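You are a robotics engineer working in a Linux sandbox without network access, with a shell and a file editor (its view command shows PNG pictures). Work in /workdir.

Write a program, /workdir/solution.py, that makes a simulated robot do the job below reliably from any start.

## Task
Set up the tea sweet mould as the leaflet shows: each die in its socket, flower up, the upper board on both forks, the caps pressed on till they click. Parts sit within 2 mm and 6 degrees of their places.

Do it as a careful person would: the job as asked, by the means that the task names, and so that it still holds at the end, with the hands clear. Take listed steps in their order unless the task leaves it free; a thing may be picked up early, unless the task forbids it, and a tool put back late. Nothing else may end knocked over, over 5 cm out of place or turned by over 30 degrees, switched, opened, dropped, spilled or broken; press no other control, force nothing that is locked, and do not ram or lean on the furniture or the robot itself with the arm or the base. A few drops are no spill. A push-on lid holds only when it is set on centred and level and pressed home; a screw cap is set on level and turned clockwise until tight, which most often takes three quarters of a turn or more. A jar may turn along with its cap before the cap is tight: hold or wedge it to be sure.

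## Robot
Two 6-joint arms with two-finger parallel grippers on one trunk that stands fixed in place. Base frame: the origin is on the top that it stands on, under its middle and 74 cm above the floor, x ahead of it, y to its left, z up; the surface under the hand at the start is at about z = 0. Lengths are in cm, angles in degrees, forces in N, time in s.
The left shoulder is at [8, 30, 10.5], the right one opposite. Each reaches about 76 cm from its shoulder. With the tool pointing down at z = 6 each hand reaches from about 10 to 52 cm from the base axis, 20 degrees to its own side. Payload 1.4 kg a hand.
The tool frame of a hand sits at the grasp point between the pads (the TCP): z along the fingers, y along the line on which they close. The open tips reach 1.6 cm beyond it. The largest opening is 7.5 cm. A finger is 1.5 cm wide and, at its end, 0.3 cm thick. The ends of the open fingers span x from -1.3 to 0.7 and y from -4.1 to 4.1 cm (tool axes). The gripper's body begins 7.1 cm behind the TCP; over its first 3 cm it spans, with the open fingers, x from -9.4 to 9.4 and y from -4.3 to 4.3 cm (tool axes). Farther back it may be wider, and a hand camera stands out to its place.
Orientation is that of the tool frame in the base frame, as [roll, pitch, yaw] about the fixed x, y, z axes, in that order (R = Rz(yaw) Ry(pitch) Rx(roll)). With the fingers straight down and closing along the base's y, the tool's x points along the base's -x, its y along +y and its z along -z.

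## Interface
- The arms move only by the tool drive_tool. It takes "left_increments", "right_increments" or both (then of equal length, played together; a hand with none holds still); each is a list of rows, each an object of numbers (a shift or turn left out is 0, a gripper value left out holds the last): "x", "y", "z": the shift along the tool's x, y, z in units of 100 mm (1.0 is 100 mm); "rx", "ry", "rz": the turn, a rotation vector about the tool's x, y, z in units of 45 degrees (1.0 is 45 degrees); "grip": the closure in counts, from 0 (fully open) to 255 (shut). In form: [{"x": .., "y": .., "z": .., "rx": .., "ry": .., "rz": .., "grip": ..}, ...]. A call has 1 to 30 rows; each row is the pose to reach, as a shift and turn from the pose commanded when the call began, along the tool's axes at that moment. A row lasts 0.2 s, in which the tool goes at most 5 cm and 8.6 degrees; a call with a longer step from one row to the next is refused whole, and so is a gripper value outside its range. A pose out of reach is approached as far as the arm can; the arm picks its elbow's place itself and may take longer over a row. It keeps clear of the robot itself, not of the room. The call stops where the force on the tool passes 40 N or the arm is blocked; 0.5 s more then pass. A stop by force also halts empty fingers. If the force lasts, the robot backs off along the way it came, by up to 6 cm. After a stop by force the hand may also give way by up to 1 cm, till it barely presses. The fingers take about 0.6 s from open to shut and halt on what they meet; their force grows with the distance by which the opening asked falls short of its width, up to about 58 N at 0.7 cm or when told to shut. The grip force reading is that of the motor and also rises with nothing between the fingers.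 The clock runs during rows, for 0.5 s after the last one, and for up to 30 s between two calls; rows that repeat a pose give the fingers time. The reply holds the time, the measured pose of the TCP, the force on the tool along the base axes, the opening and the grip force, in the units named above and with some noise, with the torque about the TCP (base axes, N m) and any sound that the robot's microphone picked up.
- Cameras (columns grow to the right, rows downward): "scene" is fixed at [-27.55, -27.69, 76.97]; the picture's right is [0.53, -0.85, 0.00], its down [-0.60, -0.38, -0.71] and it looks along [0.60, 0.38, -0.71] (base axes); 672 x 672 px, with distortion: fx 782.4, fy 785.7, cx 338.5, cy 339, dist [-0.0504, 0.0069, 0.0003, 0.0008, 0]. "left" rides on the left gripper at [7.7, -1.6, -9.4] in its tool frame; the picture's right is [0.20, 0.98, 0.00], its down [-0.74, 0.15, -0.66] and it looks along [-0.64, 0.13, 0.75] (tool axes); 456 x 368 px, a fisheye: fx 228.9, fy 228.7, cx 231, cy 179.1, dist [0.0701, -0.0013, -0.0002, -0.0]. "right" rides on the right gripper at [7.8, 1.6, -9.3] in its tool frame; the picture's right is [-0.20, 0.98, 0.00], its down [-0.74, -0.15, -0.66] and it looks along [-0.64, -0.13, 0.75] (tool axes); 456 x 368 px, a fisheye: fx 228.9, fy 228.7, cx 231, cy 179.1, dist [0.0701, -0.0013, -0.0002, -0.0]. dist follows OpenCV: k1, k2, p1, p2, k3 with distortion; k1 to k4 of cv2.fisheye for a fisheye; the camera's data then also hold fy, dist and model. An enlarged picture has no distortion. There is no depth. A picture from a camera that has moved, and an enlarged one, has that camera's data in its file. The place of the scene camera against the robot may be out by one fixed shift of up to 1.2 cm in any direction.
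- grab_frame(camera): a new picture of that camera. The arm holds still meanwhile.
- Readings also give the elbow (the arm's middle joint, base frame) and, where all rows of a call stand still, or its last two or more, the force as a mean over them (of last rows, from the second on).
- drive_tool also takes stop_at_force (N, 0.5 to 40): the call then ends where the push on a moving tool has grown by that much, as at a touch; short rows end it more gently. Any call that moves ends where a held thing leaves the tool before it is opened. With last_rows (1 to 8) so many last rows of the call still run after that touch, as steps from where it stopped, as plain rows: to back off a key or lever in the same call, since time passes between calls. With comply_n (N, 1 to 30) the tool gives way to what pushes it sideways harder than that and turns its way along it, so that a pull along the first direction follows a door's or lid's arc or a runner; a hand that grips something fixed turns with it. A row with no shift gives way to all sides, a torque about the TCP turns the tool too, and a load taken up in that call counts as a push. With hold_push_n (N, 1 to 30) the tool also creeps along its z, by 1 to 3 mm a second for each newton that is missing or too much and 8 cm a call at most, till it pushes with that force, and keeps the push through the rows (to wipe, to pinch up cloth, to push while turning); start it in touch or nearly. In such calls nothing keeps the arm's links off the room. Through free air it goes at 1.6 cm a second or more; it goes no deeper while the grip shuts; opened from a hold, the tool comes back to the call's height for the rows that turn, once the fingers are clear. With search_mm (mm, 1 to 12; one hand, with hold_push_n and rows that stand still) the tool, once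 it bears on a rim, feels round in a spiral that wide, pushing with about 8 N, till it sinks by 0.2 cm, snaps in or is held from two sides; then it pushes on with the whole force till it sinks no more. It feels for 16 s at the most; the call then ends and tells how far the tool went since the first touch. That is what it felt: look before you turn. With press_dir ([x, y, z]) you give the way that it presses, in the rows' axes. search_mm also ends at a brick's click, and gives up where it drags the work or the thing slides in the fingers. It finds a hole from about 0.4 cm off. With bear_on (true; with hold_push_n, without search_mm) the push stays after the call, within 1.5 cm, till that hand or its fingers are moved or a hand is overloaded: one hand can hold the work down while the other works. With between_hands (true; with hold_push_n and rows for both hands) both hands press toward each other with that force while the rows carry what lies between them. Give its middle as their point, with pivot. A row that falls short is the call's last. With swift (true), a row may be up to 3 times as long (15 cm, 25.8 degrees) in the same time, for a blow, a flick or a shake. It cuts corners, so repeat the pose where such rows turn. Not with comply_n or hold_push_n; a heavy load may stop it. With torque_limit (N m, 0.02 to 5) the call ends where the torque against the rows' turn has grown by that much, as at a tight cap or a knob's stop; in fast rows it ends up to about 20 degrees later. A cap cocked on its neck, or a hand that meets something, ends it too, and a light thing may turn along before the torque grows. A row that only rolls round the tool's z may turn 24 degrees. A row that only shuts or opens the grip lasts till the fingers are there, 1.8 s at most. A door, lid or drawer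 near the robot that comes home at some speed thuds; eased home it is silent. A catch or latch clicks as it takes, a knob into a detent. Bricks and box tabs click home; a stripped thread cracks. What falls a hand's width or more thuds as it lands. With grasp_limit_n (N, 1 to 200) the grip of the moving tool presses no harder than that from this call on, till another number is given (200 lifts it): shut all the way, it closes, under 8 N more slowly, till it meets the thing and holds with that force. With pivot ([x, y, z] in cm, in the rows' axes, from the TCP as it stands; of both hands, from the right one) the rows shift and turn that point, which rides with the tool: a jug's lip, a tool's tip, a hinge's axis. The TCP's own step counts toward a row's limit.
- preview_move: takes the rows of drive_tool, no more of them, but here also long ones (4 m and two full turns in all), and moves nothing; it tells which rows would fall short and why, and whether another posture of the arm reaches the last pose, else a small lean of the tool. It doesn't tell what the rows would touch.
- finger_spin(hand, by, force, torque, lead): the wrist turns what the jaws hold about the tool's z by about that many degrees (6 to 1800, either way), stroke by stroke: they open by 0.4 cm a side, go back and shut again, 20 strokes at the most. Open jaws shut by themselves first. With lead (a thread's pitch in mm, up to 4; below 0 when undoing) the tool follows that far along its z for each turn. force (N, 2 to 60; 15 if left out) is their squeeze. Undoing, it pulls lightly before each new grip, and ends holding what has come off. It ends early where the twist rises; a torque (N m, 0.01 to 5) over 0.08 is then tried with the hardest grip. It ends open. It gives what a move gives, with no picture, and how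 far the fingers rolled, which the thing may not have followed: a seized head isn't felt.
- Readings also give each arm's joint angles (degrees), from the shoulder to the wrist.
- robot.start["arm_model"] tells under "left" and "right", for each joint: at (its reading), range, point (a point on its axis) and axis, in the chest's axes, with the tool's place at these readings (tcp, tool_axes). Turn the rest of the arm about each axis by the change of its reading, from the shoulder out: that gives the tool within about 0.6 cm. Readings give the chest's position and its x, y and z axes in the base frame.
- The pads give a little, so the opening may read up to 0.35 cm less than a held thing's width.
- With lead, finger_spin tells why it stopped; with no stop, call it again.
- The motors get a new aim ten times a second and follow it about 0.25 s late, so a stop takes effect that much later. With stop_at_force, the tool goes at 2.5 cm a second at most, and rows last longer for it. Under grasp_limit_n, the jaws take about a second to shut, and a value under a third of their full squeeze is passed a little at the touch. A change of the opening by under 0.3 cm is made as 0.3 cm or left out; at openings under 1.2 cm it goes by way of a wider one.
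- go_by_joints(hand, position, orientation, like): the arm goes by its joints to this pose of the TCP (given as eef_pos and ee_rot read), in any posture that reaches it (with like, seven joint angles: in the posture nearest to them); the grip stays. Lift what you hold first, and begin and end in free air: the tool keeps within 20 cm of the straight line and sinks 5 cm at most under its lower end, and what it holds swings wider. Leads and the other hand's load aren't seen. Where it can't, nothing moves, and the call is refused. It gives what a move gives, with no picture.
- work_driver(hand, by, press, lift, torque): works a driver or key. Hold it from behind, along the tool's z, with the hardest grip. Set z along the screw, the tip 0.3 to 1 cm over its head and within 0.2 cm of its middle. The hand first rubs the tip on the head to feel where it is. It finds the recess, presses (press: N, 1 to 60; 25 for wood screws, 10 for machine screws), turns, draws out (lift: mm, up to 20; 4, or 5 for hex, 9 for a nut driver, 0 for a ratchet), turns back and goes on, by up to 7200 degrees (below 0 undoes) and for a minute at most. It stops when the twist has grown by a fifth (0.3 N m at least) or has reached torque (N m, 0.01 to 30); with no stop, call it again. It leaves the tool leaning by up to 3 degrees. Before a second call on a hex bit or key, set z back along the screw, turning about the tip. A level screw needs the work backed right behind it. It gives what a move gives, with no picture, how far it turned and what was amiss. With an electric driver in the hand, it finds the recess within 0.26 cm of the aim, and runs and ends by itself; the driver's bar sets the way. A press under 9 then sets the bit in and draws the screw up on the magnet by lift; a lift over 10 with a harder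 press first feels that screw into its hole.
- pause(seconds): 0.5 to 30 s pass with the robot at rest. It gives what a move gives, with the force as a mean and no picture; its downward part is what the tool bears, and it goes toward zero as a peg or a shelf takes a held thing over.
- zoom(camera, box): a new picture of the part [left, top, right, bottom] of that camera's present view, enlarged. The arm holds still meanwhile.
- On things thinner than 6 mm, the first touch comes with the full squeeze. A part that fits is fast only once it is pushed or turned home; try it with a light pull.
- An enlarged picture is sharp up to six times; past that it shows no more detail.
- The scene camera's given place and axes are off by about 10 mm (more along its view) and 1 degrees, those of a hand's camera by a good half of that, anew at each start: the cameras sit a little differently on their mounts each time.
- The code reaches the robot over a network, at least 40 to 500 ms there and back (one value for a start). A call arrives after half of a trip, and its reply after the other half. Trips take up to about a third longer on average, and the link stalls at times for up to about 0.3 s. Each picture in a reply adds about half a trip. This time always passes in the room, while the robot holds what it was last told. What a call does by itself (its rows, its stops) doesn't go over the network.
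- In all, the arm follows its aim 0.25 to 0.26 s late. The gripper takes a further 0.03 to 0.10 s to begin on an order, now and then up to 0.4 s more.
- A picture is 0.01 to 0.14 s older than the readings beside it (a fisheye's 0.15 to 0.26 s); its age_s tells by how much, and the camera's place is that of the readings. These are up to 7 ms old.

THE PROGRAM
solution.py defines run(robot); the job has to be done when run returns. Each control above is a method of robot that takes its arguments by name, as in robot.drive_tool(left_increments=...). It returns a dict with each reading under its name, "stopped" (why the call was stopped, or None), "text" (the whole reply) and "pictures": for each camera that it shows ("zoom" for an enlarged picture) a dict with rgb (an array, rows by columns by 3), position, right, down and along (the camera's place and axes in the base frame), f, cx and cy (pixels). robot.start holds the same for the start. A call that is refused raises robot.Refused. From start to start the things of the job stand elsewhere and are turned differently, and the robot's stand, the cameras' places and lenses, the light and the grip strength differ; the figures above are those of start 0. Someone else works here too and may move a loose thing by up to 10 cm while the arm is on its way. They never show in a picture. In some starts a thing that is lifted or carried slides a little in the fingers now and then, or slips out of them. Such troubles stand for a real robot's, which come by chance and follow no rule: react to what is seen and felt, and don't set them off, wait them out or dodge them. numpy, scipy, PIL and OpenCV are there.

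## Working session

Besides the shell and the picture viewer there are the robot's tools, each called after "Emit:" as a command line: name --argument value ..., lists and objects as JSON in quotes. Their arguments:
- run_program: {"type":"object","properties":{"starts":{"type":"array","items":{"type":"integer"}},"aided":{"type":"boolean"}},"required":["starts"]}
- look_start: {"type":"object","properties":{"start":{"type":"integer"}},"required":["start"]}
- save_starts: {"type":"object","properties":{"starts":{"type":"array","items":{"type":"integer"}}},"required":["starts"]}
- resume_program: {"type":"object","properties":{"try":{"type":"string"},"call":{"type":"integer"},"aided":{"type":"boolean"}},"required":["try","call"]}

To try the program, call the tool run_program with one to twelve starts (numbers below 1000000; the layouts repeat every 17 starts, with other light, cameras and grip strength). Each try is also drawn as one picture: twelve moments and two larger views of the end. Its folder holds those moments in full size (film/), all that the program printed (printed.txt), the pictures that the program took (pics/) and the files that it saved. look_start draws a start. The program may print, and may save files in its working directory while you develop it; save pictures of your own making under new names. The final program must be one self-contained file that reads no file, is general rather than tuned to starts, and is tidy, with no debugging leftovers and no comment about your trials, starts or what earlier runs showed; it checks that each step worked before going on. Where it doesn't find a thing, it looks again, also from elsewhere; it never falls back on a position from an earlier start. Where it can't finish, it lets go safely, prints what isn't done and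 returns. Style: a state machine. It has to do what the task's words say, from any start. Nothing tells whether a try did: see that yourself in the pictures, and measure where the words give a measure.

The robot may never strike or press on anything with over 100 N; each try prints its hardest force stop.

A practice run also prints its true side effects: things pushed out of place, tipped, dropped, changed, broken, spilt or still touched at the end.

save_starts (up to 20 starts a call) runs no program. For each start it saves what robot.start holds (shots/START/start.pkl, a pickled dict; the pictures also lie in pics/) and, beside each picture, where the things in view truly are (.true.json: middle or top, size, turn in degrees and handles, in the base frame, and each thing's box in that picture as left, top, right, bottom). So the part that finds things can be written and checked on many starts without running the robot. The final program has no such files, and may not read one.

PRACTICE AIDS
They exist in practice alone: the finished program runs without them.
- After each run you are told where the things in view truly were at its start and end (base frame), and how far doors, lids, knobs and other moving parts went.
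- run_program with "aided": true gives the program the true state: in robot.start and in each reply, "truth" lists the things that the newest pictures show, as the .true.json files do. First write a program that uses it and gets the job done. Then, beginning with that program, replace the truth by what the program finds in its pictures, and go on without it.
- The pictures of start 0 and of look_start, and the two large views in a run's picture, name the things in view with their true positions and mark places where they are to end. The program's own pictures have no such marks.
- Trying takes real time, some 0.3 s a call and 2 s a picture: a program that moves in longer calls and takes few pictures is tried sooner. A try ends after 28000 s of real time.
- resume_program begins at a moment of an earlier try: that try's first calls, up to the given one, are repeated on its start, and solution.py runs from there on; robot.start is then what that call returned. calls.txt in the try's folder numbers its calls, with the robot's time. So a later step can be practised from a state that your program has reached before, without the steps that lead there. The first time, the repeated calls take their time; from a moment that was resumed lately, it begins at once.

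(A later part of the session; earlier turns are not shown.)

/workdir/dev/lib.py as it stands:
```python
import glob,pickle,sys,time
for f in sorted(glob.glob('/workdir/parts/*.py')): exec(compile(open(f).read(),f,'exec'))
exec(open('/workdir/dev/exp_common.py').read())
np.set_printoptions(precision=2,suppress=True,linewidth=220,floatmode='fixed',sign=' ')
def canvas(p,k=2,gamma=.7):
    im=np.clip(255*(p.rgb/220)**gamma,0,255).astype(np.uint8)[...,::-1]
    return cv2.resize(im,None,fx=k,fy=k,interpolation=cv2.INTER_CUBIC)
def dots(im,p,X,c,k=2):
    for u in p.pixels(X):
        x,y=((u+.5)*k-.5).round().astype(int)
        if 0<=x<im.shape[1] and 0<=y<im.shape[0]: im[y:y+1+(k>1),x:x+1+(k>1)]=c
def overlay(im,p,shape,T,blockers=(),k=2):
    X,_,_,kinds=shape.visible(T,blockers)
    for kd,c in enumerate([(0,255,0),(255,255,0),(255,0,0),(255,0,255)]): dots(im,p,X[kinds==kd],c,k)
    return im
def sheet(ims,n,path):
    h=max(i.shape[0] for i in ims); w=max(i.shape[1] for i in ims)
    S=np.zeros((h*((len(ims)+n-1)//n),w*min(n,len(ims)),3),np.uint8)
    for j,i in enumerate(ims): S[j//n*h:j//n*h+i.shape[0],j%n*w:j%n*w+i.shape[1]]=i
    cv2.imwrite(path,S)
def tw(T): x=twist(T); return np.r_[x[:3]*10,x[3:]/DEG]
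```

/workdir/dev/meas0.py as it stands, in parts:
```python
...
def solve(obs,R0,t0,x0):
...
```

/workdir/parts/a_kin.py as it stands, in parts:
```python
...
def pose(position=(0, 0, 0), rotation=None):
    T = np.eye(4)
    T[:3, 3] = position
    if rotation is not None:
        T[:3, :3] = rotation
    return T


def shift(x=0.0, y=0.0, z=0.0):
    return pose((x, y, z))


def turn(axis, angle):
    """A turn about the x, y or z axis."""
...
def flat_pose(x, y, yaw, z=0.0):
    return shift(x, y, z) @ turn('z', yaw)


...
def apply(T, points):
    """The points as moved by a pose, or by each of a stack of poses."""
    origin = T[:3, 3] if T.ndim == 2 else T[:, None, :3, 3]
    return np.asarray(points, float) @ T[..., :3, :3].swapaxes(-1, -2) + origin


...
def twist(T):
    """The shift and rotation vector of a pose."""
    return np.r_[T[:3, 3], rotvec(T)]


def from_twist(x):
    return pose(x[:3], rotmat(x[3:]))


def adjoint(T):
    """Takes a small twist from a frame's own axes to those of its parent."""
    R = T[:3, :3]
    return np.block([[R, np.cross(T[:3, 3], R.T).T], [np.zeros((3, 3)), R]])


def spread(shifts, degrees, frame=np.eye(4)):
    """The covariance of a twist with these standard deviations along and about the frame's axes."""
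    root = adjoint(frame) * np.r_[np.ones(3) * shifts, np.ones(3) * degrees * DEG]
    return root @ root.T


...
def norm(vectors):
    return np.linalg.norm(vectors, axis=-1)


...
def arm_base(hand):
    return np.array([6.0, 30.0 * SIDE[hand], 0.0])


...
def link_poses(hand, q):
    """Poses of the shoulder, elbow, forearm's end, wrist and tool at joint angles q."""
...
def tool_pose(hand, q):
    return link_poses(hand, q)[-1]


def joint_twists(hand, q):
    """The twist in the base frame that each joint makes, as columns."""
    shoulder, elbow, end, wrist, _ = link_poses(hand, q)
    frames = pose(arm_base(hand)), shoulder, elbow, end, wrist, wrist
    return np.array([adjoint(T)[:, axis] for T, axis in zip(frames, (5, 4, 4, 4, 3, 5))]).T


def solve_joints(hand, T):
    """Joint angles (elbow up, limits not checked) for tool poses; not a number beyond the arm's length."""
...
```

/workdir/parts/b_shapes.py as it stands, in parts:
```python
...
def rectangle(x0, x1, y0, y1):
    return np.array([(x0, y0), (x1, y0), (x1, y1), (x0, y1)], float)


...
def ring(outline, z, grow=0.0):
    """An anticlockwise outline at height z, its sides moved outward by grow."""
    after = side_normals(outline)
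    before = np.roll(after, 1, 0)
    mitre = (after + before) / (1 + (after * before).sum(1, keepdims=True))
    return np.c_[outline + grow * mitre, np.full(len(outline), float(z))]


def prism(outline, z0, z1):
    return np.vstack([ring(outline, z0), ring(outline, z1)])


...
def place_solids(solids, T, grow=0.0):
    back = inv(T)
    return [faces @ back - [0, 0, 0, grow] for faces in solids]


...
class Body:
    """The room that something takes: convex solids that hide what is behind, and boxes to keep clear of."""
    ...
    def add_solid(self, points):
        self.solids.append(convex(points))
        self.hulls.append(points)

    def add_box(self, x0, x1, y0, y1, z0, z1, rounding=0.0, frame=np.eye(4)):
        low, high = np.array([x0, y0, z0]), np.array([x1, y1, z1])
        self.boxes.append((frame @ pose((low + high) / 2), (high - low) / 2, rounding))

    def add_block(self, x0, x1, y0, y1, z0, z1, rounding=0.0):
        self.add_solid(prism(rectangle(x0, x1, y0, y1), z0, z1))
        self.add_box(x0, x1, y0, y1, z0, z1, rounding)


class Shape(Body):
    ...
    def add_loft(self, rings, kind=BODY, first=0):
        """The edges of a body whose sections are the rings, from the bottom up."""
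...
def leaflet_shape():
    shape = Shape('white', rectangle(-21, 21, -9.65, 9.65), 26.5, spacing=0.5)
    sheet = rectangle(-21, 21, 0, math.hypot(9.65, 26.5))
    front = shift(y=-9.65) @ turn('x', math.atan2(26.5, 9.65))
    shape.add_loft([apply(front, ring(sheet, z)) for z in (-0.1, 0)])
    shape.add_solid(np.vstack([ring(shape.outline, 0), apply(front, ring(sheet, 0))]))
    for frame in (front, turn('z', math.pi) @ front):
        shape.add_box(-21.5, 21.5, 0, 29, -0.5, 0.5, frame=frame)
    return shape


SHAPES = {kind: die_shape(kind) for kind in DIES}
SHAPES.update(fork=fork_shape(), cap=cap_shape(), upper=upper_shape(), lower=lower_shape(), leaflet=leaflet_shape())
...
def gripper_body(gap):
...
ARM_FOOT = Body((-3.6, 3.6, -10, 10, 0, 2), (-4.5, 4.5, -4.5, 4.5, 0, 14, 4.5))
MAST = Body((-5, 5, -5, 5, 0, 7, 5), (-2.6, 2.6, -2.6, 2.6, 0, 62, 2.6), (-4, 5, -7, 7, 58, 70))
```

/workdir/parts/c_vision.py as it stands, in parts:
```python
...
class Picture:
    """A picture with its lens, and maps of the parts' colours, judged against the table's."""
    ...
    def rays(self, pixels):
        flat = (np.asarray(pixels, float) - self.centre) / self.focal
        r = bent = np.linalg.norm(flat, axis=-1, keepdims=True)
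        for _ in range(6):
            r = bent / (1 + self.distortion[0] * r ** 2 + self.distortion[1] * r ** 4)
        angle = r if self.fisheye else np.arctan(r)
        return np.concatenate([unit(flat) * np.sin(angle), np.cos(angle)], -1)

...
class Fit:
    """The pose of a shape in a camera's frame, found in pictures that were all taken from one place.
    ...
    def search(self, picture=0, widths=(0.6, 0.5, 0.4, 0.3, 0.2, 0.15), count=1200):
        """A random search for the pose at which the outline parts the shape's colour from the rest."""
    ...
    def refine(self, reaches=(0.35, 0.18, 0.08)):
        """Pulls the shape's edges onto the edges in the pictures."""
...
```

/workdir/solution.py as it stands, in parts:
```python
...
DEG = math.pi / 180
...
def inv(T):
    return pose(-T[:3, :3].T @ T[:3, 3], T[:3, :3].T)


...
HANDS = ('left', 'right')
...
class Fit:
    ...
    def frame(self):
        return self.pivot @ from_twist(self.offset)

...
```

View /tmp/a.png

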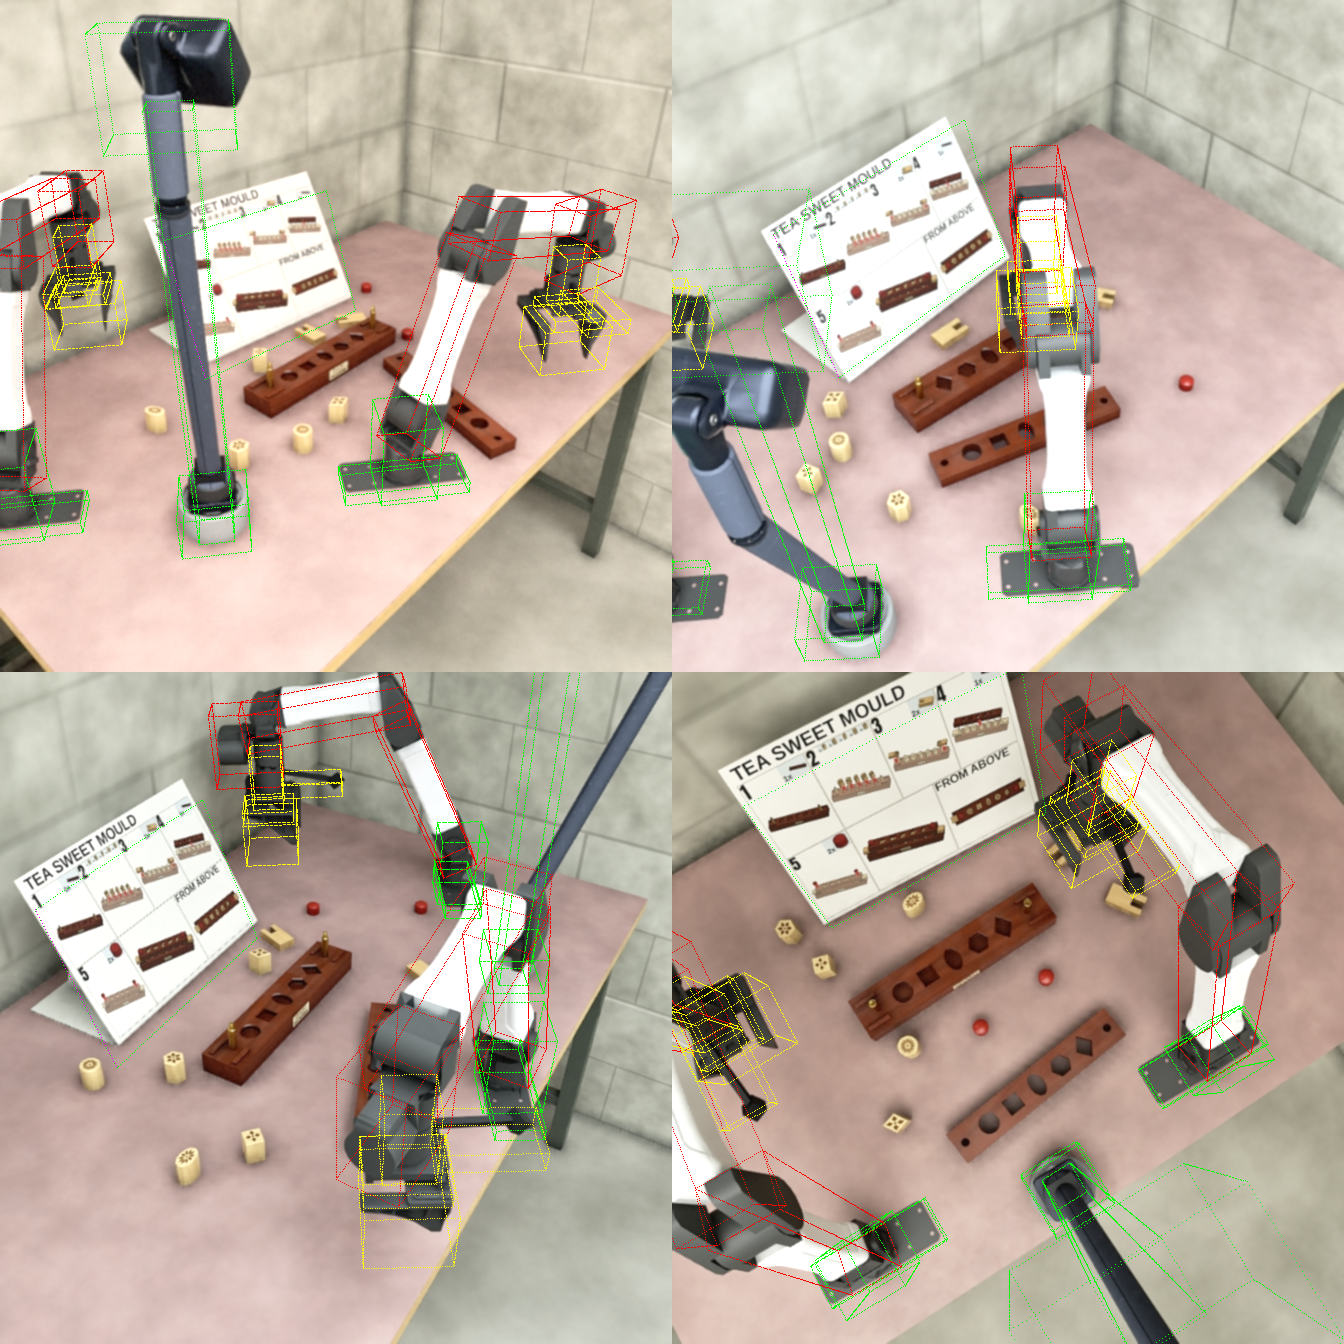

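```bash
cd /workdir/dev && cat > v4.py <<'E'
from lib import *
P={i:Picture(pickle.load(open('../shots/%d/start.pkl'%i,'rb'))['pictures']['scene']) for i in (14,7,8)}
for obs in ({14:(175,205),7:(76,525),8:(292,360)},{14:(163,97),7:(35,465),8:(282,220)},{14:(190,58),7:(70,385),8:(268,138)}):
    A=0;b=0
    for i,u in obs.items():
        d=P[i].pose[:3,:3]@P[i].rays(u); M=np.eye(3)-np.outer(d,d); A=A+M; b=b+M@P[i].pose[:3,3]
    print(np.linalg.solve(A,b))
D=pickle.load(open('cal1.pkl','rb')); ims=[]
for d,tr in (('008_start0',(64.8,2.7,-106)),('009_start3',(65.5,-9,-91)),('009_start16',(61,-4.9,-75))):
    L=pickle.load(open('../runs/'+d+'/log.pkl','rb')); h='left'; B,obs=D[d,h]; X=[]
    E=[e for e in L if e['hand']==h and 'pics' in e and not (e['tag']=='grip' and e['reply'][h+'_finger_gap']<7)]
    for e,o in zip(E,obs):
        p=Picture(e['pics'][0]); C=o['F']@inv(B); bl=place_solids(gripper_body(7.5).solids[3:],inv(o['P'])@o['M'],.8)
        f=Fit(SHAPES['leaflet'],[p],C@flat_pose(tr[0],tr[1],tr[2]*DEG),spread(1.5,3),bl).search(widths=(1.5,1,.8,.6,.5)).refine((1,.5,.25))
        if f.seen>45: X.append(np.r_[tw(from_twist(f.offset)),f.quality,f.seen]); ims.append(overlay(canvas(p,1),p,f.shape,f.pose,bl,1))
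    print(len(X),np.median(X,0),np.std(X,0))
sheet(ims[::max(1,len(ims)//3)][:3],3,'/tmp/a.png')
E
python v4.py
```

```text
[-15.65  -0.42  55.24]
[-16.73  -0.33  65.63]
[-11.25  -2.11  67.67]
8 [ 3.22 -2.51 -6.33 -6.81 -0.05 -0.40  0.77 53.00] [  4.26   4.82   5.59   2.63   1.50   1.70   0.07  13.30]
8 [ 0.11 -1.60 -7.56 -8.54  0.79  0.54  0.76 68.75] [  8.67   7.20   9.58   3.60   1.11   1.36   0.08  13.59]
7 [  2.05   0.96 -14.09  -9.09  -0.04  -0.64   0.73  71.00] [ 17.62   9.47  13.30   2.59   2.03   1.67   0.06  11.74]
```

View /tmp/a.png

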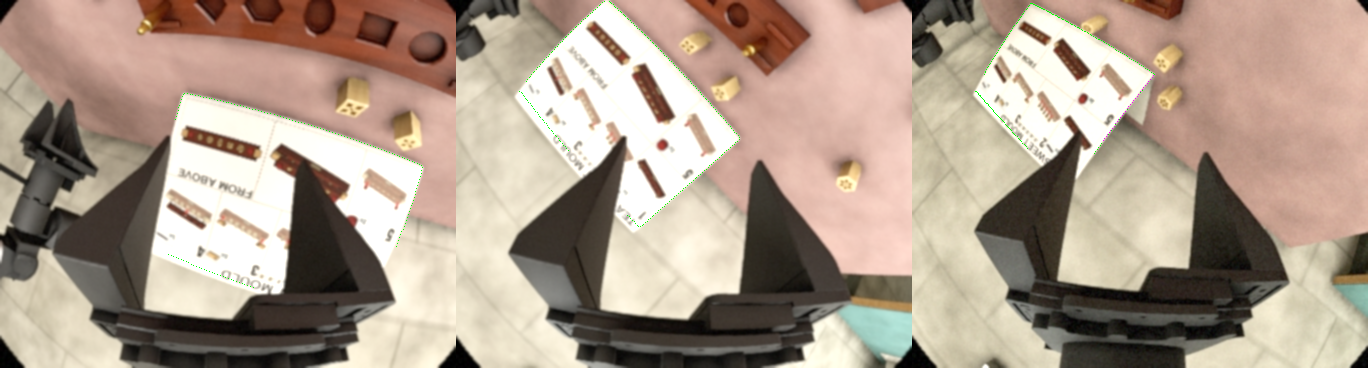

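```bash
cd /workdir && python - <<'E'
p='/workdir/parts/b_shapes.py'
s=open(p).read()
a=s.index('    sheet = rectangle(-21, 21, 0, math'); b=s.index('SHAPES = {kind')
s=s[:a]+'''    sheet = rectangle(-21, 21, 0, 29.7)
    front = shift(y=-9.65) @ turn('x', 63 * DEG)
    shape.add_loft([apply(front, ring(sheet, z)) for z in (-0.1, 0)])
    shape.add_solid(np.vstack([ring(shape.outline, 0), apply(front, ring(sheet, 0))]))
    shape.add_box(-21.5, 21.5, 0, 30.5, -4, 0.4, frame=front)
    shape.add_box(-21.5, 21.5, 0, 10, 0, 19)
    return shape


'''+s[b:]
s=s.replace('''MAST = Body((-5, 5, -5, 5, 0, 7, 5), (-2.6, 2.6, -2.6, 2.6, 0, 62, 2.6), (-4, 5, -7, 7, 58, 70))
''','''MAST = Body((-5, 5, -5, 5, 0, 6.5, 5), (-18.5, -13.5, -2.5, 2.5, 54, 68), (-16, -8, -7, 7, 63, 73))
MAST.add_block(-2.3, 2.3, -2.3, 2.3, 0, 53, 2.3, shift(z=5) @ turn('y', -17 * DEG))
''')
s=s.replace('''    def add_block(self, x0, x1, y0, y1, z0, z1, rounding=0.0):
        self.add_solid(prism(rectangle(x0, x1, y0, y1), z0, z1))
        self.add_box(x0, x1, y0, y1, z0, z1, rounding)
''','''    def add_block(self, x0, x1, y0, y1, z0, z1, rounding=0.0, frame=np.eye(4)):
        self.add_solid(apply(frame, prism(rectangle(x0, x1, y0, y1), z0, z1)))
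        self.add_box(x0, x1, y0, y1, z0, z1, rounding, frame)
''')
open(p,'w').write(s)
E
cat > parts/d_belief.py <<'E'
# ---------------------------------------------------------------- belief

PLAY = np.array([0.08, 0.06, 0.06, 0.12, 0.1, 0.1]) * DEG  # what each move leaves unknown of the joints
BACKLASH = 0.12 * DEG  # of the first joint, to either side


class Belief:
    """A Kalman filter over the errors of the arms and cameras and the poses of the things.

    Each entry is a pose in its parent's frame, or six joint errors. A hand's name stands for its true tool frame.
    """

    def __init__(self):
        self.value, self.parent, self.block = {}, {}, {}
        self.covariance = np.zeros((0, 0))
        self.readings, self.backlash = {}, {}

    def set(self, name, value, doubt, parent=None):
        if name not in self.block:
            self.block[name] = slice(len(self.covariance), len(self.covariance) + 6)
            self.covariance = np.pad(self.covariance, (0, 6))
        block = self.block[name]
        self.covariance[block] = self.covariance[:, block] = 0
        self.covariance[block, block] = doubt
        self.value[name], self.parent[name] = value, parent

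    def loosen(self, name, doubt):
        self.covariance[self.block[name], self.block[name]] += doubt

    def add_arm(self, hand, q):
        self.readings[hand], self.backlash[hand] = q, 0.0
        self.set(hand + ' base', np.eye(4), spread((0.7, 0.4, 0.25), 0.3, pose(arm_base(hand))))
        self.set(hand + ' offsets', np.zeros(6), np.diag(np.array([0.15, 0.15, 0.15, 1.8, 1.6, 1.6]) * DEG) ** 2)
        self.set(hand + ' play', np.zeros(6), np.diag(PLAY ** 2))

    def move(self, hand, q):
        """Takes in new joint readings."""
        travel = q - self.readings[hand]
        self.readings[hand] = q
        self.backlash[hand] = np.clip(self.backlash[hand] - travel[0], -BACKLASH, BACKLASH)
        kept = math.exp(-norm(travel) / (4 * DEG))
        block = self.block[hand + ' play']
        self.value[hand + ' play'] *= kept
        self.covariance[block] *= kept
        self.covariance[:, block] *= kept
        self.loosen(hand + ' play', np.diag(PLAY ** 2) * (1 - kept ** 2))
        self.loosen(hand + ' offsets', np.diag(PLAY ** 2) * 0.2 * norm(travel))

    def _slack(self, hand, q):
        """By how much the true joint angles exceed the readings q."""
        slack = np.zeros_like(q) + self.value[hand + ' offsets'] + self.value[hand + ' play']
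        slack[..., 0] += self.backlash[hand]
        slack[..., 1] += (0.26 + 0.41 * np.sin(q[..., 1])) * DEG
        return slack

    def links(self, hand, q):
        """The true link poses at the readings q."""
        return [self.value[hand + ' base'] @ T for T in link_poses(hand, q + self._slack(hand, q))]

    def joints(self, hand, T):
        """The readings at which the tool truly is at T."""
        q = solve_joints(hand, inv(self.value[hand + ' base']) @ T)
        return q - self._slack(hand, q)

    def _locate(self, name):
        """A frame's pose, and the twist in the base frame that each error gives it."""
        if name is None:
            return np.eye(4), np.zeros((6, len(self.covariance)))
        if name in HANDS:
            T, effect = self._locate(name + ' base')
            q = self.readings[name] + self._slack(name, self.readings[name])
            effect[:, self.block[name + ' offsets']] = effect[:, self.block[name + ' play']] = \
                adjoint(T) @ joint_twists(name, q)
            return T @ tool_pose(name, q), effect
        T, effect = self._locate(self.parent[name])
        T = T @ self.value[name]
        effect[:, self.block[name]] = adjoint(T)
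        return T, effect

    def pose(self, name, frame=None):
        return inv(self._locate(frame)[0]) @ self._locate(name)[0]

    def _effect(self, name, frame):
        T, effect = self._locate(name)
        return adjoint(inv(T)) @ (effect - self._locate(frame)[1])

    def doubt(self, name, frame=None):
        """The covariance, in its own axes, of one frame's pose in another."""
        effect = self._effect(name, frame)
        return effect @ self.covariance @ effect.T

    def attach(self, name, parent, doubt):
        """From now on the thing moves with this parent."""
        self.set(name, self.pose(name, parent), doubt, parent)

    def surprise(self, name, frame, found, error):
        """By how many standard deviations a measured pose is off the expected one."""
        miss = twist(inv(self.pose(name, frame)) @ found)
        return math.sqrt(miss @ np.linalg.solve(self.doubt(name, frame) + error, miss))

    def measure(self, name, frame, found, error):
        """Takes in a measured pose of one frame in another, with the covariance of its error."""
        effect = self._effect(name, frame)
        gain = np.linalg.solve(self.doubt(name, frame) + error, effect @ self.covariance).T
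        change = gain @ twist(inv(self.pose(name, frame)) @ found)
        self.covariance -= gain @ effect @ self.covariance
        self.covariance = (self.covariance + self.covariance.T) / 2
        for key, value in self.value.items():
            step = change[self.block[key]]
            self.value[key] = value + step if value.ndim == 1 else value @ from_twist(step)


E
```

```text
(no output)
```

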